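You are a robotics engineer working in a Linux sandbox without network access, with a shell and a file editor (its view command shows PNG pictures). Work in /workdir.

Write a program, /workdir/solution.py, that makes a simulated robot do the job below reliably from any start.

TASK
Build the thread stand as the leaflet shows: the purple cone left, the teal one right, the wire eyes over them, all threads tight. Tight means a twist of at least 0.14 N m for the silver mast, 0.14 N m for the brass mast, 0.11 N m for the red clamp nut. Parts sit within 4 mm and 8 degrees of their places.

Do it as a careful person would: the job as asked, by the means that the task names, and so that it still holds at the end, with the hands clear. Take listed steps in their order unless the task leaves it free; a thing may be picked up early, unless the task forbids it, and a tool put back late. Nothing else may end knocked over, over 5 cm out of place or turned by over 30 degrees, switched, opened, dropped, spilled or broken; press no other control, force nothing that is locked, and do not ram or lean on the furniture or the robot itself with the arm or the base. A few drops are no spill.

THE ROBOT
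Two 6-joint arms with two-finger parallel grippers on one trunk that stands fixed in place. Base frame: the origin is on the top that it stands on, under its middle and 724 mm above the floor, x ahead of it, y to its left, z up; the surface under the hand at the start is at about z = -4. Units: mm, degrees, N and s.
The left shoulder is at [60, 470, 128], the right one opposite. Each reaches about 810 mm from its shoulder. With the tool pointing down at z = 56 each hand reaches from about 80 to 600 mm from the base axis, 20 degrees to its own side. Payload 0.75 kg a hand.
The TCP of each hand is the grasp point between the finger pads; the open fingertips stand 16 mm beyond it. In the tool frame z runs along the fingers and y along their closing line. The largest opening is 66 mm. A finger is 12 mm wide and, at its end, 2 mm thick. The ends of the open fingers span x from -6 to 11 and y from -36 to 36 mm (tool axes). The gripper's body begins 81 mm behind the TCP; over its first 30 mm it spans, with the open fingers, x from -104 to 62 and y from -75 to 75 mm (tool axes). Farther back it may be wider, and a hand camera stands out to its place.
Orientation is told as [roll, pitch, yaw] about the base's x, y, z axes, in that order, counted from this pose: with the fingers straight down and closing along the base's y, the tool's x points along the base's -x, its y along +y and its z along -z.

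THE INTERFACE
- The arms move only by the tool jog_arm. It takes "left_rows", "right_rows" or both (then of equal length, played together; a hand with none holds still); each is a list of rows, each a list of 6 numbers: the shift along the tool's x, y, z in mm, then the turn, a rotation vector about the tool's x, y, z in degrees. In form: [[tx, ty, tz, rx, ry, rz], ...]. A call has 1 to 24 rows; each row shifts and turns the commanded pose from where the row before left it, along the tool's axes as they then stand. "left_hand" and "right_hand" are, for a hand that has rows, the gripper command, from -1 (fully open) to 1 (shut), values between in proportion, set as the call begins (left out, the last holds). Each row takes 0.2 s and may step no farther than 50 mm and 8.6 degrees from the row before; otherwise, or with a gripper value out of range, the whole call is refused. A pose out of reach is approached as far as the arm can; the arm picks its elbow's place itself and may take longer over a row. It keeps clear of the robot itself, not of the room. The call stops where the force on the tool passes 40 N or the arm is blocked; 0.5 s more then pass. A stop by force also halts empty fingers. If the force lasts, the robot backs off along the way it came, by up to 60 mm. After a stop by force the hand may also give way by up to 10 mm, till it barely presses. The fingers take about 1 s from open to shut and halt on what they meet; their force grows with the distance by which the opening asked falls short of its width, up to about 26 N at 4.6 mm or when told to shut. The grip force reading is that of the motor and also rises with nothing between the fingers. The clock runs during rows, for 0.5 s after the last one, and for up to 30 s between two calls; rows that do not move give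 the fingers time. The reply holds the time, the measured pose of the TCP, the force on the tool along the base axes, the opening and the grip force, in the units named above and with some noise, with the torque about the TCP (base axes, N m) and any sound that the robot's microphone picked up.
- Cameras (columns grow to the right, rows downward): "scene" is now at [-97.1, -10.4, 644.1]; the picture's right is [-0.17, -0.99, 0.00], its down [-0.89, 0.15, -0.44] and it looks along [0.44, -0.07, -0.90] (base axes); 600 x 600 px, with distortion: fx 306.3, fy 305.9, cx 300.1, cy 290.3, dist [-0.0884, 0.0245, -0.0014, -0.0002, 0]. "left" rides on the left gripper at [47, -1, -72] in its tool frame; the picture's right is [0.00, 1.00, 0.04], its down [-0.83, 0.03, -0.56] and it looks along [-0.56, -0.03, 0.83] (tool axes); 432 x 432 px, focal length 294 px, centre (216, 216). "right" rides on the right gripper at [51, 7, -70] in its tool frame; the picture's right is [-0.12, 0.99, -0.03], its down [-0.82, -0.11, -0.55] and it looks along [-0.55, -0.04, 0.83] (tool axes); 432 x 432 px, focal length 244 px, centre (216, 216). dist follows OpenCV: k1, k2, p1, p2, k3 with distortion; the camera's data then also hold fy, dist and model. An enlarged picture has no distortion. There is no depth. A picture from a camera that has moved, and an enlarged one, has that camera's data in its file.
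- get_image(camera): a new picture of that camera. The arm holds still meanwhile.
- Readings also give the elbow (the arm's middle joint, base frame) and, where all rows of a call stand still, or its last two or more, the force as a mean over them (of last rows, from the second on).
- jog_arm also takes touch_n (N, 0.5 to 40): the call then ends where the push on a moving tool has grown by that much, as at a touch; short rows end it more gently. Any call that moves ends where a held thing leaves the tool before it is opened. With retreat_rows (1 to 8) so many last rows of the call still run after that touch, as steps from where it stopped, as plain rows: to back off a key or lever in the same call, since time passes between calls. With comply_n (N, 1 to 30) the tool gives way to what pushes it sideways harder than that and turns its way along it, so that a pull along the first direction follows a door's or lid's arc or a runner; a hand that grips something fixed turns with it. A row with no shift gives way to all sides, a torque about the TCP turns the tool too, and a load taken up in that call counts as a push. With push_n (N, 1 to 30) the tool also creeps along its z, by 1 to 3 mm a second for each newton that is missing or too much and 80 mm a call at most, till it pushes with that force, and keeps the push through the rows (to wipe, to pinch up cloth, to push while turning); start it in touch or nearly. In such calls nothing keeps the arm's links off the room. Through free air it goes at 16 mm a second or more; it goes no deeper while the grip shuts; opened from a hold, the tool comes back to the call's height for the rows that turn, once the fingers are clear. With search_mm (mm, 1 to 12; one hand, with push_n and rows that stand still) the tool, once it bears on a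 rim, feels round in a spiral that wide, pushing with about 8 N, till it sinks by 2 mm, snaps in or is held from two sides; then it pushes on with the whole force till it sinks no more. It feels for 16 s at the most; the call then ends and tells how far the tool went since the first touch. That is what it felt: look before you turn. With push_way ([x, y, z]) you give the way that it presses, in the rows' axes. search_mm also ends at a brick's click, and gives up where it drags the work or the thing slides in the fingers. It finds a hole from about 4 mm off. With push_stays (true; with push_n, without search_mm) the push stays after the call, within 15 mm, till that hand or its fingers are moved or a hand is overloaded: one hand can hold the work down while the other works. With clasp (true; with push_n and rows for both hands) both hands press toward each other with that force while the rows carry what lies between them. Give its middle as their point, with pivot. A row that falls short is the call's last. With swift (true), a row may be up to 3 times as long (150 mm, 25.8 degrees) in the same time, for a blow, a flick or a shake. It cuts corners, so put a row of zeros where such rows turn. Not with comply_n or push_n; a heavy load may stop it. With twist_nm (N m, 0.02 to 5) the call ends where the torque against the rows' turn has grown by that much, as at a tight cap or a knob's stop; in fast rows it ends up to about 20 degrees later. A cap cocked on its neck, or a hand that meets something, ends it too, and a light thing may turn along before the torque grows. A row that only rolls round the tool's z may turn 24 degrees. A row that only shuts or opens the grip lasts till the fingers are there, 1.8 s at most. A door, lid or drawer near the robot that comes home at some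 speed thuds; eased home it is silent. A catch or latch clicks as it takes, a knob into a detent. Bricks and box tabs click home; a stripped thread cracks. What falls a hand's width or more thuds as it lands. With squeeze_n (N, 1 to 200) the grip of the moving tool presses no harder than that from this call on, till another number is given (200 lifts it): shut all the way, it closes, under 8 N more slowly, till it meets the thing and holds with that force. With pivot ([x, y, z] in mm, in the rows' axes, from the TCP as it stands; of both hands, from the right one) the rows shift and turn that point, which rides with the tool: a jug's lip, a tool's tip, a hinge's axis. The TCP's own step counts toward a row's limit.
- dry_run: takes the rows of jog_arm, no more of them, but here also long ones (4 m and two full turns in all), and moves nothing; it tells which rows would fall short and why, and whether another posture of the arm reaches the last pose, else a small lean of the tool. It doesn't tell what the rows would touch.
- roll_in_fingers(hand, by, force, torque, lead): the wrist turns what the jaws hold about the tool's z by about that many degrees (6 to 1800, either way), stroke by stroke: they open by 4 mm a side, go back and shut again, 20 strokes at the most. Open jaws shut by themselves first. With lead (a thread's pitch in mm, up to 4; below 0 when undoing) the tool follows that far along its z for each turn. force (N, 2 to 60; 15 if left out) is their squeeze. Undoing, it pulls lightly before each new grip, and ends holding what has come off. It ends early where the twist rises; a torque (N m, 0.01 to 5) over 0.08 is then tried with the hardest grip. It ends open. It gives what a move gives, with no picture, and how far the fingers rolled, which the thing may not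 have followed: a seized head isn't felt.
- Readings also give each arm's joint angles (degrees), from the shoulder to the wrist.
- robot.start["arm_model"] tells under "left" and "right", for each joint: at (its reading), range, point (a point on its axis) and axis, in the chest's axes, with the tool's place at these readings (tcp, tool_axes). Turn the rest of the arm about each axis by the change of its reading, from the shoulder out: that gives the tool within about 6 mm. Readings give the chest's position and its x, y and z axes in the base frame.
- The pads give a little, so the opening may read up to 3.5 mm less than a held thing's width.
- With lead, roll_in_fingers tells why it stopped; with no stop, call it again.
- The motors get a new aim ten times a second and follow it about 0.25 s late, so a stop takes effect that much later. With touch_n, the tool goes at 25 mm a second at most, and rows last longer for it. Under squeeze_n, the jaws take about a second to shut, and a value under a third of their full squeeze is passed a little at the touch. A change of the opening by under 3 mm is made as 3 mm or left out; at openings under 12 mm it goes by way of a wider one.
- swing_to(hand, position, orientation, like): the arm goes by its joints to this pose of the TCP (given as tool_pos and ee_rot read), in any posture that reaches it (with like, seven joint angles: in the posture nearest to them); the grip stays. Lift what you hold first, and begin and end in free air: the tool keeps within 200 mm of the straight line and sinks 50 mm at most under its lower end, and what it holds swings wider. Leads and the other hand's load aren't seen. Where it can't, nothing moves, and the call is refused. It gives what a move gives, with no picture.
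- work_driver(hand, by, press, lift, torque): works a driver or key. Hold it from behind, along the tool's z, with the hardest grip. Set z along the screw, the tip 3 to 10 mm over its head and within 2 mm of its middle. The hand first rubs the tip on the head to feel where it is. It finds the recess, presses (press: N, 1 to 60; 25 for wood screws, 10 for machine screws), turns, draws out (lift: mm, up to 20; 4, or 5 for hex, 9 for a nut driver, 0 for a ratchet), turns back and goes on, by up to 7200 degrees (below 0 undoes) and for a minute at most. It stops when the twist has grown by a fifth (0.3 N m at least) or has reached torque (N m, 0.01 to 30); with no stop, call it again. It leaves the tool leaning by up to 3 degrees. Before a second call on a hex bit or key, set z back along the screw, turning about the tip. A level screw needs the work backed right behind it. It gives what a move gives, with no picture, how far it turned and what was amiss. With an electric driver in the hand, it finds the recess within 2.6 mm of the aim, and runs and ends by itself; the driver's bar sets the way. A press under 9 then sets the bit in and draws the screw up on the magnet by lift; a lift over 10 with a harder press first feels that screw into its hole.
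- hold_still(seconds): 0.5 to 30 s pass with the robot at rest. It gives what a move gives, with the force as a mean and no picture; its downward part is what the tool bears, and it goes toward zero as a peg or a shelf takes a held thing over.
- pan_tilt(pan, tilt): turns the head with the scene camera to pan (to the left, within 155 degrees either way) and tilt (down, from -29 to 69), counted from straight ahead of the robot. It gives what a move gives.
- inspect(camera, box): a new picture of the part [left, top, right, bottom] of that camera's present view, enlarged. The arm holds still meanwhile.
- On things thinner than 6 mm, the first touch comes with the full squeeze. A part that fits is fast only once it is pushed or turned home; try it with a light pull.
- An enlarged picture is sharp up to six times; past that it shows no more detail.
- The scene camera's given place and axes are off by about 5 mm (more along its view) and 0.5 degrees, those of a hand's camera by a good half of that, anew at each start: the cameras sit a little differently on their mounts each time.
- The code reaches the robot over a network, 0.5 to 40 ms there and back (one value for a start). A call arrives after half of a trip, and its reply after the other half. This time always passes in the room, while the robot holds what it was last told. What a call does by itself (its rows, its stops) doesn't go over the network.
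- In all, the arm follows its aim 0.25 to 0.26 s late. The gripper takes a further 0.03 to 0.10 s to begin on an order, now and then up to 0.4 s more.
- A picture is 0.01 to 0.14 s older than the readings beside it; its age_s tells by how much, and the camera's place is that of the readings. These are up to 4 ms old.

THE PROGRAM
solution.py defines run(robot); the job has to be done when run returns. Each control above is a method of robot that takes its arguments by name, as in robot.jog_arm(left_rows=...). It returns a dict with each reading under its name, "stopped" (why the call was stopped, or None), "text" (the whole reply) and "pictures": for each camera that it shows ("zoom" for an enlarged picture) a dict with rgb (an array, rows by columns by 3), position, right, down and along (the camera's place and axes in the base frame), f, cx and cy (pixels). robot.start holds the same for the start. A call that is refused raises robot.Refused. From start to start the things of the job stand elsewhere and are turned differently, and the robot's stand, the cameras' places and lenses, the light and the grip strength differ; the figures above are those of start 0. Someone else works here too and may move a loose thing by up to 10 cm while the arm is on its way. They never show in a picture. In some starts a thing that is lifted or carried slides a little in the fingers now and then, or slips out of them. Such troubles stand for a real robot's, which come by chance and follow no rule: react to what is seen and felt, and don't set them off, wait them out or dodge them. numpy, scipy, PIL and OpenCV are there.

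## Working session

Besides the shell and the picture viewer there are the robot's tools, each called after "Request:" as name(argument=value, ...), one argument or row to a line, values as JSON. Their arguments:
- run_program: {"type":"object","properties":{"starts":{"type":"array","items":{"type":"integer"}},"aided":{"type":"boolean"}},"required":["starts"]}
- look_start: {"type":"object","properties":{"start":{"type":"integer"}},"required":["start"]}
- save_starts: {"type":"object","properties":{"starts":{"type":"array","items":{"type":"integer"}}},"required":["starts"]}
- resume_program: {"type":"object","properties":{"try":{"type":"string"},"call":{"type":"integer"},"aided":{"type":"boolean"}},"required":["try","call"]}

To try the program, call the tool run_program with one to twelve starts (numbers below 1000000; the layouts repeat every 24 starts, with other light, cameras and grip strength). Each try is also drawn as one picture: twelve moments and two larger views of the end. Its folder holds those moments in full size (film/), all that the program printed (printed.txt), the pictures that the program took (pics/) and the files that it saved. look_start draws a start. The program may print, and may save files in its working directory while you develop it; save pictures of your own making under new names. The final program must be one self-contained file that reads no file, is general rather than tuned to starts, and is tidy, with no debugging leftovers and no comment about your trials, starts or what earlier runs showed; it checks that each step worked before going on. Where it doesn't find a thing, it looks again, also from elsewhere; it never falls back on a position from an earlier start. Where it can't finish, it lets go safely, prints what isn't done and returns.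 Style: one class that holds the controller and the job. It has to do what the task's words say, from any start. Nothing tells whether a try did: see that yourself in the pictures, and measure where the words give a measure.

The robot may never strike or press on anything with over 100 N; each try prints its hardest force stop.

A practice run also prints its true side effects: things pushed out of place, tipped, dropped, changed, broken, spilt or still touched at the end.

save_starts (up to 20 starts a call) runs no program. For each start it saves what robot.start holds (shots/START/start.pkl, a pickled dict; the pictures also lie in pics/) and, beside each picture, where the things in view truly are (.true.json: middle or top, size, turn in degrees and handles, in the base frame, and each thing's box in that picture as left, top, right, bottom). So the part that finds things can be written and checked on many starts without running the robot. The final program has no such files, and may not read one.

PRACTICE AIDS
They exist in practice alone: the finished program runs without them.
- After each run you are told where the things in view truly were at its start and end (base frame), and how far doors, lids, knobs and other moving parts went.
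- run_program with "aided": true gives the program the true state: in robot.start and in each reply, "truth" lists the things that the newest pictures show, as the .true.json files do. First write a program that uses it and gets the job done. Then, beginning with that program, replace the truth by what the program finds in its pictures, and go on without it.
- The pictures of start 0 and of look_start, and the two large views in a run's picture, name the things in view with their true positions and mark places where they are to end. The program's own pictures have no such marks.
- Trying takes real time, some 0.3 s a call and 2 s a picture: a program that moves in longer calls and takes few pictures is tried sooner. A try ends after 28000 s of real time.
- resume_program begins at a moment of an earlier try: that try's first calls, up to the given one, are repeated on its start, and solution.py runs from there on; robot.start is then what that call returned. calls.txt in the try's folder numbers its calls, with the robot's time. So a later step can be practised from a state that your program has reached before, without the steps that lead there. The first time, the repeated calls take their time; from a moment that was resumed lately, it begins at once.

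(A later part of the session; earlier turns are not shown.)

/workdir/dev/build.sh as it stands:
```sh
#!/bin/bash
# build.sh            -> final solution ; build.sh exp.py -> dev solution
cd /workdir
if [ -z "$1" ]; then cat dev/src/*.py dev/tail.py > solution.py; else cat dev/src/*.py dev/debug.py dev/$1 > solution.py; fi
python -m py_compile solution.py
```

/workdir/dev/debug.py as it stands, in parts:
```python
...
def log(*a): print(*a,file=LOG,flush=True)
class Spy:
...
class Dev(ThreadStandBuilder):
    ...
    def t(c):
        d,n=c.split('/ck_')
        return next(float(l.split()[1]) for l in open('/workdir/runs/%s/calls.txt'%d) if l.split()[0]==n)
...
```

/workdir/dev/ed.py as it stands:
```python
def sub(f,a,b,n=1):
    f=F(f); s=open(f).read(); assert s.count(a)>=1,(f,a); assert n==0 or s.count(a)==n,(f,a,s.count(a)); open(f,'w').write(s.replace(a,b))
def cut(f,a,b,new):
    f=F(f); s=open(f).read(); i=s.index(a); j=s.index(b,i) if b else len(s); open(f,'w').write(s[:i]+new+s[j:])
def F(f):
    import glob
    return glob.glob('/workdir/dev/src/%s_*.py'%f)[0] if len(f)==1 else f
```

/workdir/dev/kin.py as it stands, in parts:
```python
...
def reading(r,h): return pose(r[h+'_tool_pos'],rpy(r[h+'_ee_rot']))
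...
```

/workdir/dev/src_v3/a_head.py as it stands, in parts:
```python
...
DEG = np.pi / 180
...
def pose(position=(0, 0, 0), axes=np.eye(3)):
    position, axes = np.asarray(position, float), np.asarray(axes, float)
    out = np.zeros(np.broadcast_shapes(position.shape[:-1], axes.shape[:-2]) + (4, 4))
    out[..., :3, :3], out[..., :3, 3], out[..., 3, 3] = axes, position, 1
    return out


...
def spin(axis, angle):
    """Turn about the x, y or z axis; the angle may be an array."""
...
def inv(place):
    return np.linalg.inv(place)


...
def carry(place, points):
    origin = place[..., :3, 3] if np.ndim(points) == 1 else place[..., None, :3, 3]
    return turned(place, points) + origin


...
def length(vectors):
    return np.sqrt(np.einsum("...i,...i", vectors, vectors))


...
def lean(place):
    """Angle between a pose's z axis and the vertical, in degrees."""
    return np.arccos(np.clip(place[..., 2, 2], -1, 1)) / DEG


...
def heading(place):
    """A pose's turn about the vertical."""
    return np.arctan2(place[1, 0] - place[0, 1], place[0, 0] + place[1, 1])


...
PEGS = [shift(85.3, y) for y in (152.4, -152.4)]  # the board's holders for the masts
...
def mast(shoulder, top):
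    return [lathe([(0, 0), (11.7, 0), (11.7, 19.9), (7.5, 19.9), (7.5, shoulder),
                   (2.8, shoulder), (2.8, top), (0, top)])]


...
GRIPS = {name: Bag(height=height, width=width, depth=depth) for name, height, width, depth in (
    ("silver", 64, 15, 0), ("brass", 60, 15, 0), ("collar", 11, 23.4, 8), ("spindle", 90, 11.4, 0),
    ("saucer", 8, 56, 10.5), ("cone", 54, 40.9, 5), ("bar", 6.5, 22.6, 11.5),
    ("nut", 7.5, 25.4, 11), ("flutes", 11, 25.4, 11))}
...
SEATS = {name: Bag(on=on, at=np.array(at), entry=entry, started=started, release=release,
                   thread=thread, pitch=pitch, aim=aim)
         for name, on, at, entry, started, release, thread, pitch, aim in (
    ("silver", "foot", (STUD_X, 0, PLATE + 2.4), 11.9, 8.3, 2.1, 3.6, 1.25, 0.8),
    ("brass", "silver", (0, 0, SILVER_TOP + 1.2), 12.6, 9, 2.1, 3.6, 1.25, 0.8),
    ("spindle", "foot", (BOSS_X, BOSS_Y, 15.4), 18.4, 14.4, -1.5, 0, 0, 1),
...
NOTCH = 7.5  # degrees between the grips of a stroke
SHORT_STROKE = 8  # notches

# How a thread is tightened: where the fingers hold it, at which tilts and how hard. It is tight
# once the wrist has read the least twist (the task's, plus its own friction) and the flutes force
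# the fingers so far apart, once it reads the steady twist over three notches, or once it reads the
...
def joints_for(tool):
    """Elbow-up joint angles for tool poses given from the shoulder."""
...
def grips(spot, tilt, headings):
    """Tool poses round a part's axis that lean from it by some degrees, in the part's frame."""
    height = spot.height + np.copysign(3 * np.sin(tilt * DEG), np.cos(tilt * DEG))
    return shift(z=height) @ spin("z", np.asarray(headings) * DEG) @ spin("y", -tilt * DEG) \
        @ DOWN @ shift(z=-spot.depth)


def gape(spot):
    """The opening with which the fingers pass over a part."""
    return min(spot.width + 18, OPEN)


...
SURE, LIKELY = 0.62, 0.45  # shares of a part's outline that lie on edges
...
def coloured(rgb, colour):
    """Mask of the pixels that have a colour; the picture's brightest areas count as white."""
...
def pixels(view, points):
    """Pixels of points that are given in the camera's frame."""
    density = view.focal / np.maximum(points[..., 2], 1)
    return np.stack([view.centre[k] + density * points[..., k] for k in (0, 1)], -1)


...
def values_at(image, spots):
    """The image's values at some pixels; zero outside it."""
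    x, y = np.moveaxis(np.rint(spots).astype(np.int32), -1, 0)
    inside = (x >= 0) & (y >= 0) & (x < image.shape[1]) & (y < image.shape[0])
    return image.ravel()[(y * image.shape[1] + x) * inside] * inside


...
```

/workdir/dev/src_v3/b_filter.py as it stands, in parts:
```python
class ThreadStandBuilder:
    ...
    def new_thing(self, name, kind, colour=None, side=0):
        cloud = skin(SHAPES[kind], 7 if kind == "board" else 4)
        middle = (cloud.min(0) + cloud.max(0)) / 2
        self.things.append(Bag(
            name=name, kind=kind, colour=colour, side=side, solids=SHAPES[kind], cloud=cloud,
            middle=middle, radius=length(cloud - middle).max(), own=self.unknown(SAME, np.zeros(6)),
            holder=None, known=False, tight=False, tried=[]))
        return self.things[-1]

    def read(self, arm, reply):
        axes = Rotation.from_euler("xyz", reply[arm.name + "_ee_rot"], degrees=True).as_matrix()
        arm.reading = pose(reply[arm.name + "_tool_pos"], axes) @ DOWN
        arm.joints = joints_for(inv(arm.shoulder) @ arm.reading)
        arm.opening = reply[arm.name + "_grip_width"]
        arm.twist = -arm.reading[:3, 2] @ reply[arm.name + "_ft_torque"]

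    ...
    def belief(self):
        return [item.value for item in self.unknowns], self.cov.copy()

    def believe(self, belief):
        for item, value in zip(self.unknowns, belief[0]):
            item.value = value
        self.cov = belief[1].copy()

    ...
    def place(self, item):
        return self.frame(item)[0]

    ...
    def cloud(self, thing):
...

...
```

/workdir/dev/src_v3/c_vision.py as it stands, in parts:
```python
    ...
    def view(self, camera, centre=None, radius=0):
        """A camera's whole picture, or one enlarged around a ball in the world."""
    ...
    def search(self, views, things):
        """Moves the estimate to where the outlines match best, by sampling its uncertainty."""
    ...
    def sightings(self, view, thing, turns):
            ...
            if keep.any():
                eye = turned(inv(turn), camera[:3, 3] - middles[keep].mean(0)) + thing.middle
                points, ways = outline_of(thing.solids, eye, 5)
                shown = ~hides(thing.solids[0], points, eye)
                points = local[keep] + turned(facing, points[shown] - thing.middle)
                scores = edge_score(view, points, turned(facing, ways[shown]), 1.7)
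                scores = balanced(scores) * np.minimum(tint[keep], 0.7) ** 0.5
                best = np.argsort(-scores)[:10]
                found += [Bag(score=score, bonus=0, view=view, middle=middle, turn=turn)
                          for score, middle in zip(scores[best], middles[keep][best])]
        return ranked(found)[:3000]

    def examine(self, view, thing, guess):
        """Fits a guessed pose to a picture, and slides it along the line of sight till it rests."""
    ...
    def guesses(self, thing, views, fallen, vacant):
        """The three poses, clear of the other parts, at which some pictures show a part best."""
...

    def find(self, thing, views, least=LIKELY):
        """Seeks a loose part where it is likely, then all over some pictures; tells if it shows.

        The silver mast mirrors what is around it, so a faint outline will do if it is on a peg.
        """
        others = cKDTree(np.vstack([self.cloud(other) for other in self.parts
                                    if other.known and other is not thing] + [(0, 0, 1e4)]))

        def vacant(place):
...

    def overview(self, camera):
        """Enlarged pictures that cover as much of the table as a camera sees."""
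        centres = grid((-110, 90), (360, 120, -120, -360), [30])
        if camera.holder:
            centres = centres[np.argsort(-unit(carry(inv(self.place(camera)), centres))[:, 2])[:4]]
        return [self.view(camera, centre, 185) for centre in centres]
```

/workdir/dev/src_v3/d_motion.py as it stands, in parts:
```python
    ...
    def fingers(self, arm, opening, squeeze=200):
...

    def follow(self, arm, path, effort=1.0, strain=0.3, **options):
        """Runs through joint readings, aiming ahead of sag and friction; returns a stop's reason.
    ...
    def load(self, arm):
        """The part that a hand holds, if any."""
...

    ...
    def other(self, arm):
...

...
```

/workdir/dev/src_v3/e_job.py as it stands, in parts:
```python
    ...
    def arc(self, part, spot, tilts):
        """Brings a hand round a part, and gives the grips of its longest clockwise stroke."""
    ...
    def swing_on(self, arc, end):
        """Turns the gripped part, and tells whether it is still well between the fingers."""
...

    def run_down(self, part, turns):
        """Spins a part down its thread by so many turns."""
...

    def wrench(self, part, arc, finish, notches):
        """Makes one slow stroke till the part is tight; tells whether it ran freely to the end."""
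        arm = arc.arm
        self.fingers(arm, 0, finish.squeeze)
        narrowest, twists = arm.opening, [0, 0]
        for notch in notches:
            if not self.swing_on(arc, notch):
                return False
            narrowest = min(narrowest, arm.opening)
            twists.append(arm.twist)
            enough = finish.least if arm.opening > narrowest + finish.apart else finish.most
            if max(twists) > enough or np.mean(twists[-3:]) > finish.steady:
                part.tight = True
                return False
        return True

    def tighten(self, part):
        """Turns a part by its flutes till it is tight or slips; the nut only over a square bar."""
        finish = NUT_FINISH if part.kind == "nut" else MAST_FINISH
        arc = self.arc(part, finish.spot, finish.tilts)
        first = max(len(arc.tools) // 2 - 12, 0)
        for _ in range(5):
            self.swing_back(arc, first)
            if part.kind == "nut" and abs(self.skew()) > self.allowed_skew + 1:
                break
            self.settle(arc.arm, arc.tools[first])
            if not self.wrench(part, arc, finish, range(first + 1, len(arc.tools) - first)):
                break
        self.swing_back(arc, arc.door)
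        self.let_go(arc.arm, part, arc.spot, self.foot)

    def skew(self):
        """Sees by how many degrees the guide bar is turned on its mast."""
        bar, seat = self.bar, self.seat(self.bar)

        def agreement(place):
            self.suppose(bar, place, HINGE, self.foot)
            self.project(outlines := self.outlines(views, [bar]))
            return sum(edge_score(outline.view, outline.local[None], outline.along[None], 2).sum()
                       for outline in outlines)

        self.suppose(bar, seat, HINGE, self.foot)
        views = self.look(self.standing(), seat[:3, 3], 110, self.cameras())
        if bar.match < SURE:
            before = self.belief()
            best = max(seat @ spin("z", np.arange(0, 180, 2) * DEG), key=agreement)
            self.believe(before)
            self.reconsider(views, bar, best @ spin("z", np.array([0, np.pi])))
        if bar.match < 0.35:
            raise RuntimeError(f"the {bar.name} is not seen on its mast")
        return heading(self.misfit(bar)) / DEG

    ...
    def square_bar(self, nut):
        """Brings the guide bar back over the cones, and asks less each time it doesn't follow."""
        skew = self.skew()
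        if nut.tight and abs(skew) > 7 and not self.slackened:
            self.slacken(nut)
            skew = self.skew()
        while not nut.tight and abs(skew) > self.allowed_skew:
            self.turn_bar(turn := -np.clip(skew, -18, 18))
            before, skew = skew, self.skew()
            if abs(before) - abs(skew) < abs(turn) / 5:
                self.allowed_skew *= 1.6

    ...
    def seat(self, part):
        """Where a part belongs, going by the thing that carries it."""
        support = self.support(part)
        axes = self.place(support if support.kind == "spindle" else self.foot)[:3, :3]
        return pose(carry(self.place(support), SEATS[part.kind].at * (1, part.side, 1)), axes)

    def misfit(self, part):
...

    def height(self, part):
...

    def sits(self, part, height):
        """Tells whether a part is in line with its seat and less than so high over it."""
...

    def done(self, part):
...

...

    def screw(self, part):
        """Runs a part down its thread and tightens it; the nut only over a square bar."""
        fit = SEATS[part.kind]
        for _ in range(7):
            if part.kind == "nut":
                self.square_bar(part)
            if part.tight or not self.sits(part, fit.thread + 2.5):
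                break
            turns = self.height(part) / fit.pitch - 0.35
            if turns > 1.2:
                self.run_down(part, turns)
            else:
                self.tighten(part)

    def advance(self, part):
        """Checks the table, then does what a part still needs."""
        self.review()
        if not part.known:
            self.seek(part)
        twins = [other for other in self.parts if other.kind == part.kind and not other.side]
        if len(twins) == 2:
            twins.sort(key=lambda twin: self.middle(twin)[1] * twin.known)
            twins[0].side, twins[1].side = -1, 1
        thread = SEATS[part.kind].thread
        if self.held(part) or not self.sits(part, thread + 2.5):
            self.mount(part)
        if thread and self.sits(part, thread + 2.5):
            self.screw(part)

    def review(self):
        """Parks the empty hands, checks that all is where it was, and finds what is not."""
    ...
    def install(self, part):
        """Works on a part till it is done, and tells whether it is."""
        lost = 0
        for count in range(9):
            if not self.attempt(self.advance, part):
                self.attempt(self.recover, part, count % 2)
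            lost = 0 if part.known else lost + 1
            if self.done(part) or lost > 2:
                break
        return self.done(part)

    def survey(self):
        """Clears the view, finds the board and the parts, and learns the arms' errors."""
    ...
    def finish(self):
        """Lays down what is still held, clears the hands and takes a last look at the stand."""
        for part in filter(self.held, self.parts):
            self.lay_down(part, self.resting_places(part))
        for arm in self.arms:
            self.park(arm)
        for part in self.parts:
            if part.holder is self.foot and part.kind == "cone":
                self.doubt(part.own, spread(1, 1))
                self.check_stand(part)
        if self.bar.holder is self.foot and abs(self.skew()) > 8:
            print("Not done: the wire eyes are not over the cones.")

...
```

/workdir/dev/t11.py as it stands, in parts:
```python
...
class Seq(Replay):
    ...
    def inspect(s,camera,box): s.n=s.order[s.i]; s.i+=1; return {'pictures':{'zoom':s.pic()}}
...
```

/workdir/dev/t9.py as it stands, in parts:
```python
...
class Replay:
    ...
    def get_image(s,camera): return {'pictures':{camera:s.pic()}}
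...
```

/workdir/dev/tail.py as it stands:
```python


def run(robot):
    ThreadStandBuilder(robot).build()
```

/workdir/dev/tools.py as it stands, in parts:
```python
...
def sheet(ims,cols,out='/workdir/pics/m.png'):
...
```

Request:
resume_program(
  try="045_start136",
  call=1364,
  aided=true,
)

```text
start 136: the program ran to its end; ended at 1458 s after 1 calls; force stops 0; side effects: ts knob is still touched; picture: runs/047_start136/film.png
truly, at the start (base frame, mm): thread guide bar middle [142.0, -56.0, 13.0], turned 96.0 degrees; wooden spindle middle [101.0, 112.0, 65.0], turned 19.0 degrees; cone saucer middle [19.0, 194.0, 9.0], turned 175.0 degrees; purple serger cone middle [187.0, 296.0, 45.0], turned 122.0 degrees; wooden spindle middle [182.0, -211.0, 65.0], turned -42.0 degrees; cone saucer middle [192.0, -380.0, 3.0], turned 29.0 degrees; teal serger cone middle [339.0, -278.0, 57.0], turned 112.0 degrees; silver mast middle [280.0, 110.0, 64.0], turned 150.0 degrees; brass mast middle [316.0, -188.0, 65.0], turned -4.0 degrees; red clamp nut middle [99.0, 75.0, 16.0], turned 143.0 degrees; thread stand foot middle [256.0, -29.0, 24.0], turned -80.0 degrees; thread stand parts board middle [213.0, -37.0, 11.0], turned -80.0 degrees; leaflet middle [520.0, -347.0, 129.0], turned -80.0 degrees; iron heat dial middle [704.0, 57.0, 235.0], turned to 0.0 degrees (shut 0.0, open 270.0); iron middle [701.0, 72.0, 232.0], turned -80.0 degrees; cream pillowcase middle [770.0, -327.0, 159.0], its own corners [[621.0, -168.0, 156.0], [623.0, -175.0, 158.0], [621.0, -174.0, 160.0], [628.0, -168.0, 161.0]], 28% lying open
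truly, at the end (base frame, mm): thread guide bar middle [265.0, -26.0, 221.0], turned -80.0 degrees; cone saucer middle [222.0, 23.0, 47.0], turned -90.0 degrees; purple serger cone middle [224.0, 23.0, 94.0], turned 104.0 degrees; cone saucer middle [243.0, -87.0, 47.0], turned -160.0 degrees; teal serger cone middle [243.0, -88.0, 94.0], turned 174.0 degrees; silver mast middle [292.0, -22.0, 79.0], turned -38.0 degrees; brass mast middle [292.0, -22.0, 180.0], turned -174.0 degrees; red clamp nut middle [292.0, -22.0, 235.0], turned -118.0 degrees; thread stand foot middle [258.0, -28.0, 24.0], turned -80.0 degrees; thread stand parts board middle [213.0, -37.0, 11.0], turned -80.0 degrees; iron heat dial middle [704.0, 57.0, 235.0], turned to 0.0 degrees (shut 0.0, open 270.0); iron middle [701.0, 72.0, 232.0], turned -80.0 degrees; leaflet middle [520.0, -347.0, 129.0], turned -80.0 degrees
truly, parts that move: iron heat dial turns from 0 (shut) to 270 (open) degrees: 0 at the start, 0 to 0 on the way, 0 at the end
{'guide': (-80.0, 0, [265.0, -26.0, 221.0]), 'red clamp': (-118.0, 0, [292.0, -22.0, 235.0]), 'foot': (-80.0, 0, [258.0, -28.0, 24.0]), 'brass': (-174.0, 0, [292.0, -22.0, 180.0]), 'silver': (-38.0, 0, [292.0, -22.0, 79.0])}
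{'right_tool_pos': [293.3, -19.9, 244.8], 'right_ee_rot': [-0.3, -6.4, 151.4], 'right_wrist_force': [4.2, 8.2, 3.6], 'right_ft_torque': [-0.06, 0.06, -0.03], 'right_grip_width': 24.2}
```

```bash
cd /workdir; cat runs/045_start136/pics/1423_zoom.json | head -c 900; echo; cat > dev/x15.py <<'EOF'
def run(robot):
    B=Dev(Spy(robot)) if 0 else None
    class R:  # readings of the resumed moment with fresh pictures
        pass
    pics={c:robot.get_image(camera=c)['pictures'][c] for c in ('scene','left','right')}
    robot.start['pictures']=pics
    B=Dev(Spy(robot)); arm=B.arms[1]; ims=[]
    import json
    z=json.load(open('/workdir/runs/045_start136/pics/1423_zoom.json')); L=pics['left']
    u=np.array([L['cx'],L['cy']])+(np.array([216,250])-[z['cx'],z['cy']])/z['f']*L['f']
    def show(l):
        r=B.robot.get_image(camera='scene'); T={k:t for k in ('guide','red clamp','foot','brass','silver') for t in r['truth'] if k in t['name']}
        print(l,{k:t['yaw'] for k,t in T.items()},'pos',arm.reading[:3,3],'F',arm.force,'T %.2f w %.1f'%(arm.twist,arm.opening))
        ims.append(np.array(B.robot.inspect(camera='left',box=np.r_[u-36,u+36].tolist())['pictures']['zoom']['rgb'],np.uint8))
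    g=grips(GRIPS['flutes'],10,-NOTCH*np.arange(9)); tools=arm.reading@inv(g[0])@g
    show('shut')
    for k in range(1,7):
        B.follow(arm,joints_for(inv(arm.shoulder)@tools[k:k+1]),swift=True); show(k)
    B.fingers(arm,gape(GRIPS['flutes'])); show('open')
    sheet(ims,4,'/tmp/strip.png')
EOF
dev/build.sh x15.py
```

```text
{"position": [218.3, 471.8, 287.6], "right": [0.9883, 0.1505, -0.0277], "down": [0.0923, -0.442, 0.8923], "along": [0.1221, -0.8843, -0.4506], "f": 980.7, "cx": 256.6, "cy": -60.4, "age_s": 0.046}
```

Request:
resume_program(
  try="045_start136",
  call=1364,
  aided=true,
)

```text
start 136: the program ran to its end; ended at 1466 s after 26 calls; force stops 0; side effects: none; picture: runs/048_start136/film.png
truly, at the start (base frame, mm): thread guide bar middle [142.0, -56.0, 13.0], turned 96.0 degrees; wooden spindle middle [101.0, 112.0, 65.0], turned 19.0 degrees; cone saucer middle [19.0, 194.0, 9.0], turned 175.0 degrees; purple serger cone middle [187.0, 296.0, 45.0], turned 122.0 degrees; wooden spindle middle [182.0, -211.0, 65.0], turned -42.0 degrees; cone saucer middle [192.0, -380.0, 3.0], turned 29.0 degrees; teal serger cone middle [339.0, -278.0, 57.0], turned 112.0 degrees; silver mast middle [280.0, 110.0, 64.0], turned 150.0 degrees; brass mast middle [316.0, -188.0, 65.0], turned -4.0 degrees; red clamp nut middle [99.0, 75.0, 16.0], turned 143.0 degrees; thread stand foot middle [256.0, -29.0, 24.0], turned -80.0 degrees; thread stand parts board middle [213.0, -37.0, 11.0], turned -80.0 degrees; leaflet middle [520.0, -347.0, 129.0], turned -80.0 degrees; iron heat dial middle [704.0, 57.0, 235.0], turned to 0.0 degrees (shut 0.0, open 270.0); iron middle [701.0, 72.0, 232.0], turned -80.0 degrees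; cream pillowcase middle [770.0, -327.0, 159.0], its own corners [[621.0, -168.0, 156.0], [623.0, -175.0, 158.0], [621.0, -174.0, 160.0], [628.0, -168.0, 161.0]], 28% lying open
truly, at the end (base frame, mm): thread guide bar middle [265.0, -23.0, 221.0], turned -86.0 degrees; cone saucer middle [222.0, 23.0, 47.0], turned -90.0 degrees; purple serger cone middle [224.0, 23.0, 94.0], turned 104.0 degrees; wooden spindle middle [243.0, -87.0, 80.0], turned -14.0 degrees; cone saucer middle [243.0, -87.0, 47.0], turned -160.0 degrees; teal serger cone middle [243.0, -88.0, 94.0], turned 174.0 degrees; silver mast middle [292.0, -22.0, 79.0], turned -41.0 degrees; brass mast middle [292.0, -22.0, 180.0], turned -179.0 degrees; red clamp nut middle [292.0, -22.0, 235.0], turned -131.0 degrees; thread stand foot middle [258.0, -28.0, 24.0], turned -80.0 degrees; thread stand parts board middle [213.0, -37.0, 11.0], turned -80.0 degrees; iron heat dial middle [704.0, 57.0, 235.0], turned to 0.0 degrees (shut 0.0, open 270.0); iron middle [701.0, 72.0, 232.0], turned -80.0 degrees; leaflet middle [520.0, -347.0, 129.0], turned -80.0 degrees
truly, parts that move: iron heat dial turns from 0 (shut) to 270 (open) degrees: 0 at the start, 0 to 0 on the way, 0 at the end
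shut {'guide': -80.0, 'red clamp': -118.0, 'foot': -80.0, 'brass': -174.0, 'silver': -38.0} pos [293.3 -19.9 244.8] F [4.2 8.2 3.6] T -0.04 w 24.2
1 {'guide': -80.0, 'red clamp': -118.0, 'foot': -80.0, 'brass': -174.0, 'silver': -38.0} pos [292.9 -20.6 245.3] F [ 7.2 10.4  2.6] T 0.04 w 24.2
2 {'guide': -80.0, 'red clamp': -118.0, 'foot': -80.0, 'brass': -174.0, 'silver': -38.0} pos [293.5 -21.1 245.7] F [ 6.2 10.1  2.4] T 0.07 w 23.0
3 {'guide': -80.0, 'red clamp': -119.0, 'foot': -80.0, 'brass': -174.0, 'silver': -38.0} pos [293.6 -21.4 245.9] F [5.2 8.6 3. ] T 0.22 w 22.6
4 {'guide': -80.0, 'red clamp': -124.0, 'foot': -80.0, 'brass': -174.0, 'silver': -38.0} pos [293.6 -21.6 246. ] F [5.3 7.9 3.8] T 0.29 w 22.6
5 {'guide': -85.0, 'red clamp': -130.0, 'foot': -80.0, 'brass': -178.0, 'silver': -41.0} pos [293.6 -21.8 246. ] F [4.2 6.3 5.2] T 0.26 w 22.6
6 {'guide': -86.0, 'red clamp': -131.0, 'foot': -80.0, 'brass': -179.0, 'silver': -41.0} pos [293.4 -23.1 246.4] F [4.4 7.2 4. ] T 0.29 w 23.0
open {'guide': -86.0, 'red clamp': -131.0, 'foot': -80.0, 'brass': -179.0, 'silver': -41.0} pos [293.  -23.4 246.4] F [-0.1 -1.2 -0.9] T 0.05 w 42.9
```

```bash
cd /workdir; cat dev/strokes.py; python3 - <<'EOF'
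import re,glob,numpy as np
for f in sorted(glob.glob('/workdir/runs/0[34]*/log.txt')):
    s=open(f).read()
    for m in re.finditer(r'== tighten(.*?)\+ tighten (clamp nut) (True|False)',s,re.S):
        body=m.group(1).split('== tighten')[-1]
        a=re.search(r'\+ arc clamp nut (\w+) tilt (\d+)',body)
        w=np.array(re.findall(r' w([\d.]+) T(-?\d+) F(\d+)',body),float)
        if len(w)<8 or not a: continue
        print(f.split('/')[3],a.group(1)[0]+a.group(2),'free med %d max %d'%(np.median(w[:-5,1]),w[:-5,1].max()),'T',w[-7:,1].astype(int),'w',w[-5:,0],m.group(3))
EOF
```

```text
import re,sys,glob
import numpy as np
def strokes(pats):
    for p in pats:
        for f in sorted(glob.glob('/workdir/runs/%s*/log.txt'%p)):
            txt=open(f).read()
            for blk in txt.split('== tighten')[1:]:
                m=re.search(r'\+ tighten (\w+) \w+ (True|False)',blk)
                if not m: continue
                a=re.search(r'\+ arc .* (left|right) tilt (\d+)',blk)
                w=np.array(re.findall(r' w([\d.]+) T(-?\d+) F(\d+)',blk[:m.start()]),float)
                if len(w): yield f.split('/')[-2],m.group(1),m.group(2),a.groups() if a else None,w
if __name__=='__main__':
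    S=list(strokes(sys.argv[1:]))
    for kind in ('silver','brass','clamp'):
        for d,k,ok,a,w in S:
            if k==kind: print(d[:3]+'_'+d[9:],k[:3],ok[0],a[0][0]+a[1],len(w),'T',*w[-9:,1].astype(int),'| w',*np.round(10*(w[-6:,0]-w[-6:,0].min())).astype(int),'| free max',int(w[:-7,1].max()) if len(w)>7 else '-')
031_start49 r30 free med 7 max 18 T [ 2  3 10 21 25 29 23] w [24.1 24.1 24.4 24.6 25.2] True
031_start53 r10 free med 6 max 12 T [ 6 12 12 17 28 25 25] w [22.9 22.9 22.9 23.2 23.6] True
031_start55 r10 free med 7 max 10 T [ 2  8  5 13 23 25 21] w [23.9 23.9 23.9 24.4 24.5] True
031_start59 r10 free med 6 max 26 T [26 15 14  8  6 26 28] w [24.6 24.1 23.2 23.2 24.1] True
031_start60 r20 free med 4 max 10 T [10  7 12 -9 20 27 24] w [23.9 24.5 23.9 24.1 24.7] True
031_start61 r10 free med 8 max 16 T [13 16 -4  8 24 27 27] w [25.3 24.3 24.2 24.3 24.8] True
031_start62 r10 free med 7 max 14 T [ 6  6 10  4 20 27 28] w [23.8 23.8 23.8 23.8 24.4] True
031_start64 r10 free med 7 max 9 T [ 3  7  5 21 28 23 26] w [22.8 22.8 22.8 23.1 23.4] True
032_start60 r20 free med 6 max 14 T [ 6 11  8 14 16 27 27] w [23.9 23.9 23.9 24.1 24.7] True
032_start65 l20 free med 4 max 6 T [ 1  6  1  7 20 25 23] w [24.  24.  24.  24.  24.6] True
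032_start66 l10 free med 10 max 20 T [ 3 11 21 23 14  5  4] w [22.7 22.5 22.3 20.9 20. ] False
032_start68 r20 free med 7 max 19 T [19  6  7 17 18 23 28] w [24.1 23.7 23.7 24.1 24.4] True
032_start70 r20 free med 5 max 14 T [ 14  13 -11   7  25  31  24] w [24.5 24.1 24.1 24.1 24.8] True
032_start71 r10 free med 7 max 18 T [10 18 11  1  0 20 33] w [25.7 24.8 24.2 23.9 24.2] True
032_start84 r20 free med 7 max 11 T [ 6 11 23 20 26 29 25] w [24.  24.2 24.2 24.2 25. ] True
034_start84 r20 free med 6 max 15 T [12  6  9  9 24 27 26] w [24.  24.2 24.2 24.2 24.8] True
039_start102 l30 free med 3 max 18 T [15  7  3 11 25 26 26] w [24.5 23.6 23.6 23.9 24.5] True
039_start105 r20 free med 9 max 21 T [15  9 14 24 31 25 28] w [24.  23.9 23.9 24.4 24.8] True
039_start112 r10 free med 7 max 12 T [ 6  3  9  7 22 26 32] w [22.5 23.1 23.1 23.2 23.9] True
039_start93 r0 free med 7 max 11 T [10  7  3 16 20 23 34] w [23.7 23.1 23.1 23.1 23.7] True
043_start116 r20 free med 4 max 14 T [14  4  5 14 26 27 26] w [24.  23.8 23.8 24.  24.4] True
043_start117 r0 free med 7 max 14 T [ 7 14 13  9 13 26 33] w [24.6 24.  23.1 23.1 23.1] True
043_start118 r20 free med 5 max 15 T [ 4  5 12 24 19 27 21] w [25.7 25.7 25.7 25.4 25.7] True
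043_start119 r20 free med 8 max 12 T [ 8  6 10 15 28 27 18] w [23.9 23.9 23.9 24.3 25.1] True
043_start120 r10 free med 6 max 10 T [ 8 10 10 12 11 26 33] w [23.3 23.2 23.2 23.2 23.2] True
043_start121 r20 free med 7 max 21 T [21 17 12  4  6 30 38] w [25.8 25.2 24.1 24.1 24.4] True
```

```bash
cd /workdir; cat > dev/x15.py <<'EOF'
def run(robot):
    pics={c:robot.get_image(camera=c)['pictures'][c] for c in ('scene','left','right')}
    robot.start['pictures']=pics
    B=Dev(Spy(robot)); arm=B.arms[1]
    def show(l):
        r=B.robot.get_image(camera='scene'); T={k:t for k in ('guide','red clamp','foot','brass','silver') for t in r['truth'] if k in t['name']}
        print(l,*['%s %d'%(k[:3],t['yaw']) for k,t in T.items()],'T %.2f w %.1f'%(arm.twist,arm.opening))
    start=arm.reading@inv(grips(GRIPS['flutes'],10,0))
    def to(d): B.follow(arm,joints_for(inv(arm.shoulder)@start@grips(GRIPS['flutes'],10,[-d])),swift=True); show(d)
    for d in (7.5,15,19,22.5,26,30,34,37.5,41,45,49,52.5,56): to(d)
    B.fingers(arm,gape(GRIPS['flutes'])); to(56); B.fingers(arm,0)
    for d in np.arange(52.5,-8,-7.5): to(d)
    for d in np.arange(0,61,7.5): to(d)
EOF
dev/build.sh x15.py
```

```text
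(no output)
```

Request:
resume_program(
  try="045_start136",
  call=1364,
  aided=true,
)

```text
start 136: the program ran to its end; ended at 1492 s after 69 calls; force stops 0; side effects: ts knob is still touched; picture: runs/049_start136/film.png
truly, at the start (base frame, mm): thread guide bar middle [142.0, -56.0, 13.0], turned 96.0 degrees; wooden spindle middle [101.0, 112.0, 65.0], turned 19.0 degrees; cone saucer middle [19.0, 194.0, 9.0], turned 175.0 degrees; purple serger cone middle [187.0, 296.0, 45.0], turned 122.0 degrees; wooden spindle middle [182.0, -211.0, 65.0], turned -42.0 degrees; cone saucer middle [192.0, -380.0, 3.0], turned 29.0 degrees; teal serger cone middle [339.0, -278.0, 57.0], turned 112.0 degrees; silver mast middle [280.0, 110.0, 64.0], turned 150.0 degrees; brass mast middle [316.0, -188.0, 65.0], turned -4.0 degrees; red clamp nut middle [99.0, 75.0, 16.0], turned 143.0 degrees; thread stand foot middle [256.0, -29.0, 24.0], turned -80.0 degrees; thread stand parts board middle [213.0, -37.0, 11.0], turned -80.0 degrees; leaflet middle [520.0, -347.0, 129.0], turned -80.0 degrees; iron heat dial middle [704.0, 57.0, 235.0], turned to 0.0 degrees (shut 0.0, open 270.0); iron middle [701.0, 72.0, 232.0], turned -80.0 degrees; cream pillowcase middle [770.0, -327.0, 159.0], its own corners [[621.0, -168.0, 156.0], [623.0, -175.0, 158.0], [621.0, -174.0, 160.0], [628.0, -168.0, 161.0]], 28% lying open
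truly, at the end (base frame, mm): thread guide bar middle [268.0, -25.0, 221.0], turned -76.0 degrees; wooden spindle middle [224.0, 23.0, 80.0], turned 17.0 degrees; cone saucer middle [223.0, 22.0, 48.0], turned -89.0 degrees; purple serger cone middle [225.0, 23.0, 94.0], turned 105.0 degrees; wooden spindle middle [247.0, -87.0, 81.0], turned -12.0 degrees; cone saucer middle [247.0, -87.0, 48.0], turned -159.0 degrees; teal serger cone middle [247.0, -88.0, 94.0], turned 176.0 degrees; silver mast middle [294.0, -20.0, 79.0], turned -36.0 degrees; brass mast middle [295.0, -19.0, 180.0], turned -171.0 degrees; red clamp nut middle [295.0, -19.0, 235.0], turned -120.0 degrees; thread stand foot middle [260.0, -27.0, 24.0], turned -78.0 degrees; thread stand parts board middle [213.0, -37.0, 11.0], turned -80.0 degrees; iron heat dial middle [704.0, 57.0, 235.0], turned to 0.0 degrees (shut 0.0, open 270.0); iron middle [701.0, 72.0, 232.0], turned -80.0 degrees; leaflet middle [520.0, -347.0, 129.0], turned -80.0 degrees
truly, parts that move: iron heat dial turns from 0 (shut) to 270 (open) degrees: 0 at the start, 0 to 0 on the way, 0 at the end
7.5 gui -80 red -118 foo -80 bra -174 sil -38 T 0.04 w 24.2
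15 gui -80 red -118 foo -80 bra -174 sil -38 T 0.05 w 23.0
19 gui -80 red -118 foo -80 bra -174 sil -38 T 0.17 w 22.6
22.5 gui -80 red -119 foo -80 bra -174 sil -38 T 0.21 w 22.6
26 gui -80 red -121 foo -80 bra -174 sil -38 T 0.29 w 22.6
30 gui -80 red -124 foo -80 bra -174 sil -38 T 0.26 w 22.6
34 gui -82 red -126 foo -80 bra -175 sil -39 T 0.24 w 22.6
37.5 gui -84 red -128 foo -80 bra -177 sil -40 T 0.25 w 22.6
41 gui -84 red -128 foo -80 bra -177 sil -40 T 0.30 w 23.0
45 gui -84 red -128 foo -80 bra -177 sil -40 T 0.25 w 23.0
49 gui -84 red -128 foo -80 bra -177 sil -40 T 0.14 w 23.0
52.5 gui -84 red -128 foo -80 bra -177 sil -40 T 0.05 w 22.6
56 gui -84 red -128 foo -80 bra -177 sil -40 T 0.11 w 21.8
56 gui -84 red -128 foo -80 bra -177 sil -40 T -0.01 w 42.9
52.5 gui -83 red -126 foo -80 bra -177 sil -40 T -0.26 w 23.4
45.0 gui -83 red -117 foo -80 bra -177 sil -40 T -0.14 w 23.4
37.5 gui -84 red -109 foo -80 bra -177 sil -40 T -0.09 w 23.4
30.0 gui -83 red -101 foo -80 bra -177 sil -40 T -0.08 w 23.4
22.5 gui -84 red -93 foo -80 bra -177 sil -40 T -0.10 w 23.4
15.0 gui -84 red -85 foo -80 bra -177 sil -40 T -0.09 w 23.0
7.5 gui -84 red -77 foo -80 bra -177 sil -40 T -0.14 w 23.0
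0.0 gui -84 red -70 foo -80 bra -177 sil -40 T -0.07 w 23.0
-7.5 gui -84 red -62 foo -80 bra -177 sil -40 T -0.04 w 23.0
0.0 gui -84 red -69 foo -80 bra -177 sil -40 T 0.08 w 23.0
7.5 gui -84 red -76 foo -80 bra -177 sil -40 T 0.09 w 23.0
15.0 gui -84 red -83 foo -80 bra -177 sil -40 T 0.06 w 23.0
22.5 gui -84 red -91 foo -80 bra -177 sil -40 T 0.07 w 23.0
30.0 gui -84 red -97 foo -80 bra -177 sil -40 T 0.11 w 23.0
37.5 gui -84 red -105 foo -80 bra -177 sil -40 T 0.09 w 23.0
45.0 gui -76 red -118 foo -78 bra -171 sil -36 T 0.09 w 21.4
52.5 gui -76 red -118 foo -78 bra -171 sil -36 T 0.21 w 20.7
60.0 gui -76 red -120 foo -78 bra -171 sil -36 T 0.26 w 20.3
```

```bash
cd /workdir; python3 - <<'EOF'
exec(open('dev/ed.py').read())
# ---- finding
sub('c','Bag(score=score, bonus=0, view=view, middle=middle, turn=turn)','Bag(score=score, view=view, middle=middle, turn=turn)')
cut('c','    def find(self, thing, views, least=LIKELY):','    def overview(','''    def brassy(self, view, thing):
        """Tells whether a picture shows the colour of brass within a thing's outline."""
        spots = pixels(view, carry(inv(self.place(view.camera)), self.cloud(thing)))
        return values_at(coloured(view.rgb, self.brass.colour), spots).mean() > 0.25

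    def find(self, thing, views, least=LIKELY):
        """Seeks a loose part where it is likely, then all over some pictures; tells if it shows.

        The silver mast mirrors what is around it, so on the pegs any colour but brass will do.
        """
        others = cKDTree(np.vstack([self.cloud(other) for other in self.parts
                                    if other.known and other is not thing] + [(0, 0, 1e4)]))

        def vacant(place):
            return np.median(others.query(carry(place, thing.cloud[::9]))[0]) > 5

        hints, silver = [self.place(thing)] if thing.known else [], thing.kind == "silver"
        if silver and self.brass.known:
            hints += filter(vacant, PEGS)
        hints = [Bag(score=1, place=place, view=views[0]) for place in hints]
        before, best = self.belief(), Bag(score=least, belief=None)
        for fallen in (None, False, True):
            for pick in hints if fallen is None else self.guesses(thing, views, fallen, vacant):
                if pick.score > best.score - 0.15:
                    middle = carry(pick.place, thing.middle)
                    close = self.view(pick.view.camera, middle, thing.radius + 25)
                    self.examine(close, thing, pick.place)
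                    if thing.shown > 30 and thing.match > best.score and vacant(self.place(thing)) \\
                            and not (silver and self.brassy(close, thing)):
                        best = Bag(score=thing.match, belief=self.belief())
                    self.believe(before)
            if best.score > SURE:
                break
        thing.known, thing.holder = best.belief is not None, None
        self.believe(best.belief or before)
        return thing.known

''')
# ---- the nut and the bar
sub('a','''SHORT_STROKE = 8  # notches
''','''SHORT_STROKE = 8  # notches
MOST_BOUTS = 10  # of turning one part, before its thread is given up
BAR_LEAD = 1.5  # degrees by which the guide bar is set ahead, since the nut takes it back a little
''')
sub('a','holder=None, known=False, tight=False, tried=[]))','holder=None, known=False, tight=False, bouts=0, tried=[]))')
cut('e','    def wrench(','    def tighten(','''    def wrench(self, part, arc, finish, notches):
        """Makes one slow stroke till the part is tight; tells whether it ran freely to the end.

        A nut that takes the guide bar along has become as tight as the masts under it.
        """
        arm, skew = arc.arm, heading(self.misfit(self.bar)) / DEG
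        self.fingers(arm, 0, finish.squeeze)
        narrowest, twists = arm.opening, [0, 0]
        for notch in notches:
            if not self.swing_on(arc, notch):
                return False
            narrowest = min(narrowest, arm.opening)
            twists.append(arm.twist)
            enough = finish.least if arm.opening > narrowest + finish.apart else finish.most
            if max(twists) > enough or np.mean(twists[-3:]) > finish.steady or (
                    part.kind == "nut" and arm.twist > finish.least and self.skew() < skew - 1.5):
                part.tight = True
                return False
        return True

''')
sub('e','"""Sees by how many degrees the guide bar is turned on its mast."""','"""Sees by how many degrees the guide bar is turned from its seat."""')
sub('e','if nut.tight and abs(skew) > 7 and not self.slackened:','if nut.tight and abs(skew + BAR_LEAD) > 7.5 and not self.slackened:')
sub('e','abs(self.skew()) > 8:','abs(self.skew() + BAR_LEAD) > 8:')
sub('e','''        return pose(carry(self.place(support), SEATS[part.kind].at * (1, part.side, 1)), axes)
''','''        return pose(carry(self.place(support), SEATS[part.kind].at * (1, part.side, 1)), axes) \\
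            @ spin("z", BAR_LEAD * DEG * (part is self.bar))
''')
cut('e','    def screw(','    def advance(','''    def screw(self, part):
        """Runs a part down its thread and tightens it; the nut only over a square bar."""
        fit = SEATS[part.kind]
        while part.bouts < MOST_BOUTS:
            if part.kind == "nut":
                self.square_bar(part)
            if self.done(part) or not self.sits(part, fit.thread + 2.5):
                break
            part.tight, part.bouts = False, part.bouts + 1
            turns = self.height(part) / fit.pitch - 0.35
            if turns > 1.2:
                self.run_down(part, turns)
            else:
                self.tighten(part)

''')
sub('e','            if self.done(part) or lost > 2:','            if self.done(part) or lost > 2 or part.bouts == MOST_BOUTS:')
EOF
python3 - <<'EOF'
import re,glob,collections
for f in sorted(glob.glob('/workdir/runs/0[34]*/log.txt')):
    c=collections.Counter(re.findall(r'\+ arc (\w+)',open(f).read()))
    if len(c)==3: print(f.split('/')[3],*c.values(),end=' | ')
EOF
grep -h "STAND" runs/043*/log.txt runs/039*/log.txt | grep -E "silver|brass|nut" | cut -c1-75 | awk '{print}' | head -70
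```

```text
031_start49 2 2 2 | 031_start53 2 2 2 | 031_start55 2 2 2 | 031_start59 2 2 2 | 031_start60 2 2 4 | 031_start61 2 2 2 | 031_start62 2 2 2 | 031_start64 2 2 3 | 032_start60 2 2 2 | 032_start65 2 2 2 | 032_start66 2 2 3 | 032_start68 2 2 2 | 032_start70 2 2 2 | 032_start71 2 2 2 | 032_start84 2 2 2 | 039_start102 2 3 2 | 039_start105 2 2 2 | 039_start112 2 2 2 | 039_start93 2 2 2 | 043_start116 2 2 2 | 043_start117 2 2 2 | 043_start118 2 2 2 | 043_start119 2 2 2 | 043_start120 2 2 2 | 043_start121 2 2 2 | + #121 STAND silver mast at [0.2 0.  3.1] tilt [-0.4  0.1] foot [45.8 -0.1 
+ #157 STAND silver mast at [0.2 0.1 0.8] tilt [-0.2 -0.1] foot [45.7 -0.3 
+ #233 STAND silver mast at [ 0.2  0.  -0.3] tilt [-0.3 -0. ] foot [45.6 -0
+ #293 STAND brass mast at [0.1 0.1 3.3] tilt [-0.1 -0. ] foot [45.6 -0.5 -
+ #356 STAND brass mast at [0.1 0.  0.6] tilt [-0.1  0.1] foot [45.6 -0.6 -
+ #402 STAND brass mast at [-0.   0.   0.1] tilt [0.  0.1] foot [45.8 -1.  
+ #922 STAND brass mast at [ 0.   0.1 -0.1] tilt [0. 0.] foot [45.7 -0.8 -0
+ #1008 STAND brass mast at [ 0.   0.1 -0.1] tilt [-0.  0.] foot [45.8 -0.8
+ #1185 STAND clamp nut at [ 0.3 -0.1  6.6] tilt [0.  0.2] foot [45.6 -1.  
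+ #1347 STAND clamp nut at [ 0.  -0.2  0.4] tilt [-0.6 -0.2] foot [45.7 -1.
+ #1403 STAND clamp nut at [ 0.1 -0.1  0.3] tilt [-0.5 -0.3] foot [45.7 -1.
+ #125 STAND silver mast at [0.2 0.1 3. ] tilt [-0.3 -0.1] foot [45.7 -0.3 
+ #162 STAND silver mast at [0.1 0.1 0.5] tilt [-0.2 -0.1] foot [45.8 -0.1 
+ #243 STAND silver mast at [ 0.1 -0.2 -0.3] tilt [-0.2  0.1] foot [45.9  0
+ #325 STAND brass mast at [-0.1  0.   3. ] tilt [-0.1 -0. ] foot [46.  -0.
+ #362 STAND brass mast at [-0.   0.1  0.6] tilt [-0.1 -0.1] foot [46.  -0.
+ #428 STAND brass mast at [-0.  -0.   0.2] tilt [-0.1  0. ] foot [46.1 -0.
+ #883 STAND brass mast at [ 0.1 -0.1 -0.1] tilt [0. 0.] foot [45.9  0.   0
+ #956 STAND brass mast at [ 0.1 -0.1 -0.1] tilt [0. 0.] foot [45.9 -0.   0
+ #998 STAND brass mast at [ 0.1 -0.1 -0.1] tilt [-0.  0.] foot [45.9 -0.1 
+ #1039 STAND clamp nut at [ 0.  -0.   6.6] tilt [-0.3 -0.4] foot [45.9 -0.
+ #1107 STAND clamp nut at [-0.2  0.   0.9] tilt [-0.4 -0.4] foot [45.9 -0.
+ #1181 STAND clamp nut at [0.  0.  0.4] tilt [-0.6 -0.2] foot [45.9 -0.1  
+ #127 STAND silver mast at [0.1 0.1 3.1] tilt [-0.2  0.1] foot [45.8 -0.1 
+ #173 STAND silver mast at [0.2 0.2 0.7] tilt [-0.2 -0.1] foot [45.7 -0.3 
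+ #239 STAND silver mast at [ 0.2  0.1 -0.2] tilt [-0.3 -0. ] foot [45.5 -0
+ #332 STAND brass mast at [0.  0.  3.1] tilt [-0.1 -0. ] foot [45.5 -0.5 -
+ #389 STAND brass mast at [0.  0.  0.6] tilt [-0.1  0. ] foot [45.6 -0.6 -
+ #465 STAND brass mast at [-0.   0.1  0. ] tilt [-0.1  0. ] foot [45.6 -0.
+ #980 STAND clamp nut at [-0.   0.   7.6] tilt [-0.5 -0.4] foot [45.3 -0.6
+ #1116 STAND clamp nut at [-0.1  0.1  1.2] tilt [-0.5 -0.3] foot [45.4 -0.
+ #1220 STAND clamp nut at [-0.2  0.   0.5] tilt [-0.4 -0.3] foot [45.4 -0.
+ #132 STAND silver mast at [ 0.1 -0.   4.1] tilt [-0.1  0.1] foot [45.7  0
+ #181 STAND silver mast at [ 0.2 -0.1  0.6] tilt [-0.2  0.2] foot [45.9  1
+ #254 STAND silver mast at [ 0.1 -0.1 -0.2] tilt [-0.2  0.1] foot [45.9  0
+ #317 STAND silver mast at [ 0.2 -0.  -0.4] tilt [-0.2  0.1] foot [45.8  0
+ #335 STAND silver mast at [ 0.2 -0.  -0.4] tilt [-0.2  0.1] foot [45.8  0
+ #365 STAND brass mast at [-0.  -0.   4.2] tilt [-0.2 -0. ] foot [46.1  0.
+ #422 STAND brass mast at [-0.   0.   0.8] tilt [-0.1 -0. ] foot [46.1  0.
+ #488 STAND brass mast at [-0.  -0.1  0.2] tilt [-0.2  0.1] foot [46.1  0.
+ #990 STAND brass mast at [-0.  -0.1 -0.1] tilt [-0.   0.1] foot [45.9  0.
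+ #1080 STAND brass mast at [-0.  -0.1 -0.1] tilt [-0.1  0.1] foot [45.9  0
+ #1101 STAND clamp nut at [-0.1  0.   6.5] tilt [-0.3 -0.3] foot [45.9  0.
+ #1292 STAND clamp nut at [-0.1 -0.1  0.7] tilt [-0.5 -0.3] foot [45.9  0.
+ #1337 STAND clamp nut at [-0.1 -0.1  0.5] tilt [-0.5 -0.3] foot [46.   0.
+ #125 STAND silver mast at [0.1 0.1 3.7] tilt [-0.2 -0.2] foot [46.  -0.3 
+ #175 STAND silver mast at [ 0.2 -0.1  0.9] tilt [-0.2 -0.1] foot [45.9 -1
+ #260 STAND silver mast at [ 0.2 -0.1 -0.2] tilt [-0.2 -0.1] foot [45.9 -1
+ #325 STAND silver mast at [ 0.2 -0.  -0.2] tilt [-0.3 -0. ] foot [45.8 -1
+ #345 STAND silver mast at [ 0.2 -0.  -0.2] tilt [-0.3  0. ] foot [45.8 -1
+ #368 STAND brass mast at [0.  0.  3.9] tilt [-0.1 -0.1] foot [45.8 -1.3 -
+ #424 STAND brass mast at [ 0.  -0.1  0.6] tilt [-0.1 -0. ] foot [46.1 -1.
+ #493 STAND brass mast at [ 0. -0. -0.] tilt [-0.  -0.1] foot [46.1 -1.6 -
+ #1036 STAND clamp nut at [-0.1  0.1  6.4] tilt [-0.4 -0.6] foot [45.8 -1.
+ #1174 STAND clamp nut at [-0.   0.   0.9] tilt [-0.9 -0.3] foot [46.2 -2.
+ #1231 STAND clamp nut at [ 0.  -0.1  0.5] tilt [-0.9 -0.2] foot [46.3 -2.
+ #144 STAND silver mast at [0.1 0.1 3.2] tilt [-0.5  0. ] foot [45.7 -0.1 
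+ #191 STAND silver mast at [0.2 0.  0.7] tilt [-0.5  0. ] foot [45.7 -0.1 
+ #272 STAND silver mast at [ 0.3 -0.  -0. ] tilt [-0.5  0. ] foot [44.6 -1
+ #330 STAND silver mast at [ 0.3  0.1 -0.1] tilt [-0.5 -0.1] foot [44.5 -1
+ #352 STAND silver mast at [ 0.3  0.1 -0.1] tilt [-0.4 -0.1] foot [44.5 -1
+ #386 STAND brass mast at [0. 0. 3.] tilt [-0.1  0.1] foot [44.7 -1.7 -0.7
+ #436 STAND brass mast at [0.  0.1 0.6] tilt [-0.1  0.1] foot [44.7 -1.7 -
+ #513 STAND brass mast at [ 0.  -0.  -0.1] tilt [-0.1  0.1] foot [44.7 -1.
+ #1149 STAND clamp nut at [-0.2 -0.3  7.6] tilt [-0.2  1. ] foot [44.6 -1.
+ #1378 STAND clamp nut at [-0.1 -0.1  1.2] tilt [-0.4 -0.1] foot [44.7 -1.
+ #1471 STAND clamp nut at [-0.1 -0.2  0.6] tilt [-0.3 -0.4] foot [44.7 -1.
+ #185 STAND silver mast at [0.1 0.1 3.4] tilt [-0.2 -0.1] foot [45.8 -0.5 
+ #241 STAND silver mast at [ 0.1 -0.1  0.8] tilt [-0.3  0.1] foot [47.2 -0
+ #322 STAND silver mast at [-0.  -0.1 -0.2] tilt [-0.3  0. ] foot [47.3  0Traceback (most recent call last):
  File "<stdin>", line 48, in <module>
  File "<string>", line 2, in sub
AssertionError: ('/workdir/dev/src/a_head.py', 'holder=None, known=False, tight=False, tried=[]))')
```

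```bash
cd /workdir; python3 - <<'EOF'
exec(open('dev/ed.py').read())
sub('b','holder=None, known=False, tight=False, tried=[]))','holder=None, known=False, tight=False, bouts=0, tried=[]))')
cut('e','    def wrench(','    def tighten(','''    def wrench(self, part, arc, finish, notches):
        """Makes one slow stroke till the part is tight; tells whether it ran freely to the end.

        A nut that takes the guide bar along has become as tight as the masts under it.
        """
        arm, skew = arc.arm, heading(self.misfit(self.bar)) / DEG
        self.fingers(arm, 0, finish.squeeze)
        narrowest, twists = arm.opening, [0, 0]
        for notch in notches:
            if not self.swing_on(arc, notch):
                return False
            narrowest = min(narrowest, arm.opening)
            twists.append(arm.twist)
            enough = finish.least if arm.opening > narrowest + finish.apart else finish.most
            if max(twists) > enough or np.mean(twists[-3:]) > finish.steady or (
                    part.kind == "nut" and arm.twist > finish.least and self.skew() < skew - 1.5):
                part.tight = True
                return False
        return True

''')
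sub('e','"""Sees by how many degrees the guide bar is turned on its mast."""','"""Sees by how many degrees the guide bar is turned from its seat."""')
sub('e','if nut.tight and abs(skew) > 7 and not self.slackened:','if nut.tight and abs(skew + BAR_LEAD) > 7.5 and not self.slackened:')
sub('e','abs(self.skew()) > 8:','abs(self.skew() + BAR_LEAD) > 8:')
sub('e','''        return pose(carry(self.place(support), SEATS[part.kind].at * (1, part.side, 1)), axes)
''','''        return pose(carry(self.place(support), SEATS[part.kind].at * (1, part.side, 1)), axes) \\
            @ spin("z", BAR_LEAD * DEG * (part is self.bar))
''')
cut('e','    def screw(','    def advance(','''    def screw(self, part):
        """Runs a part down its thread and tightens it; the nut only over a square bar."""
        fit = SEATS[part.kind]
        while part.bouts < MOST_BOUTS:
            if part.kind == "nut":
                self.square_bar(part)
            if self.done(part) or not self.sits(part, fit.thread + 2.5):
                break
            part.tight, part.bouts = False, part.bouts + 1
            turns = self.height(part) / fit.pitch - 0.35
            if turns > 1.2:
                self.run_down(part, turns)
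            else:
                self.tighten(part)

''')
sub('e','            if self.done(part) or lost > 2:','            if self.done(part) or lost > 2 or part.bouts == MOST_BOUTS:')
EOF
cat > dev/sv3.py <<'EOF'
class D2(Dev):
    pics=False
    def examine(s,v,t,g):
        super().examine(v,t,g)
        if t.kind in('silver','brass') and all(v is not u for u in s._v):
            spots=pixels(v,carry(inv(s.place(v.camera)),s.cloud(t)))
            log('EX',t.kind[:3],s.middle(t)[:2].round(),'%d%% y%d g%d'%(100*t.match,*[100*values_at(coloured(v.rgb,c),spots).mean() for c in('yellow','grey')]))
def run(robot):
    B=D2(Spy(robot)); B.vantages=lambda arm: iter(()); B.survey(); B.review()
    B.robot.get_image(camera='scene'); out=''
    for t in B.parts:
        m=carry(inv(B.base.value),B.middle(t))/B.scale.value
        e,tilt=min([(length(m-u['centre']),u['tilt']) for u in B.robot.truth if KEY[t.name] in u['name'] and 'tilt' in u]+[(999,0)])
        bad=not t.known or e>16 or abs(lean(B.place(t))-tilt)>10
        out+=' %s %d'%(t.kind[:3],100*getattr(t,'match',0))+(' [e%.0f t%.0f/%d%s]'%(e,lean(B.place(t)),tilt,'' if t.known else ' NO') if bad else '')
    log('CMP',out)
    # the general search alone, without the pegs
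    S=B.parts[0]; was=B.middle(S); S.known=False; PEGS.clear(); ok=B.find(S,B.overview(B.head))
    log('NOPEG',ok,'%.0f'%length(B.middle(S)-was))
EOF
dev/build.sh sv3.py
```

```text
(no output)
```

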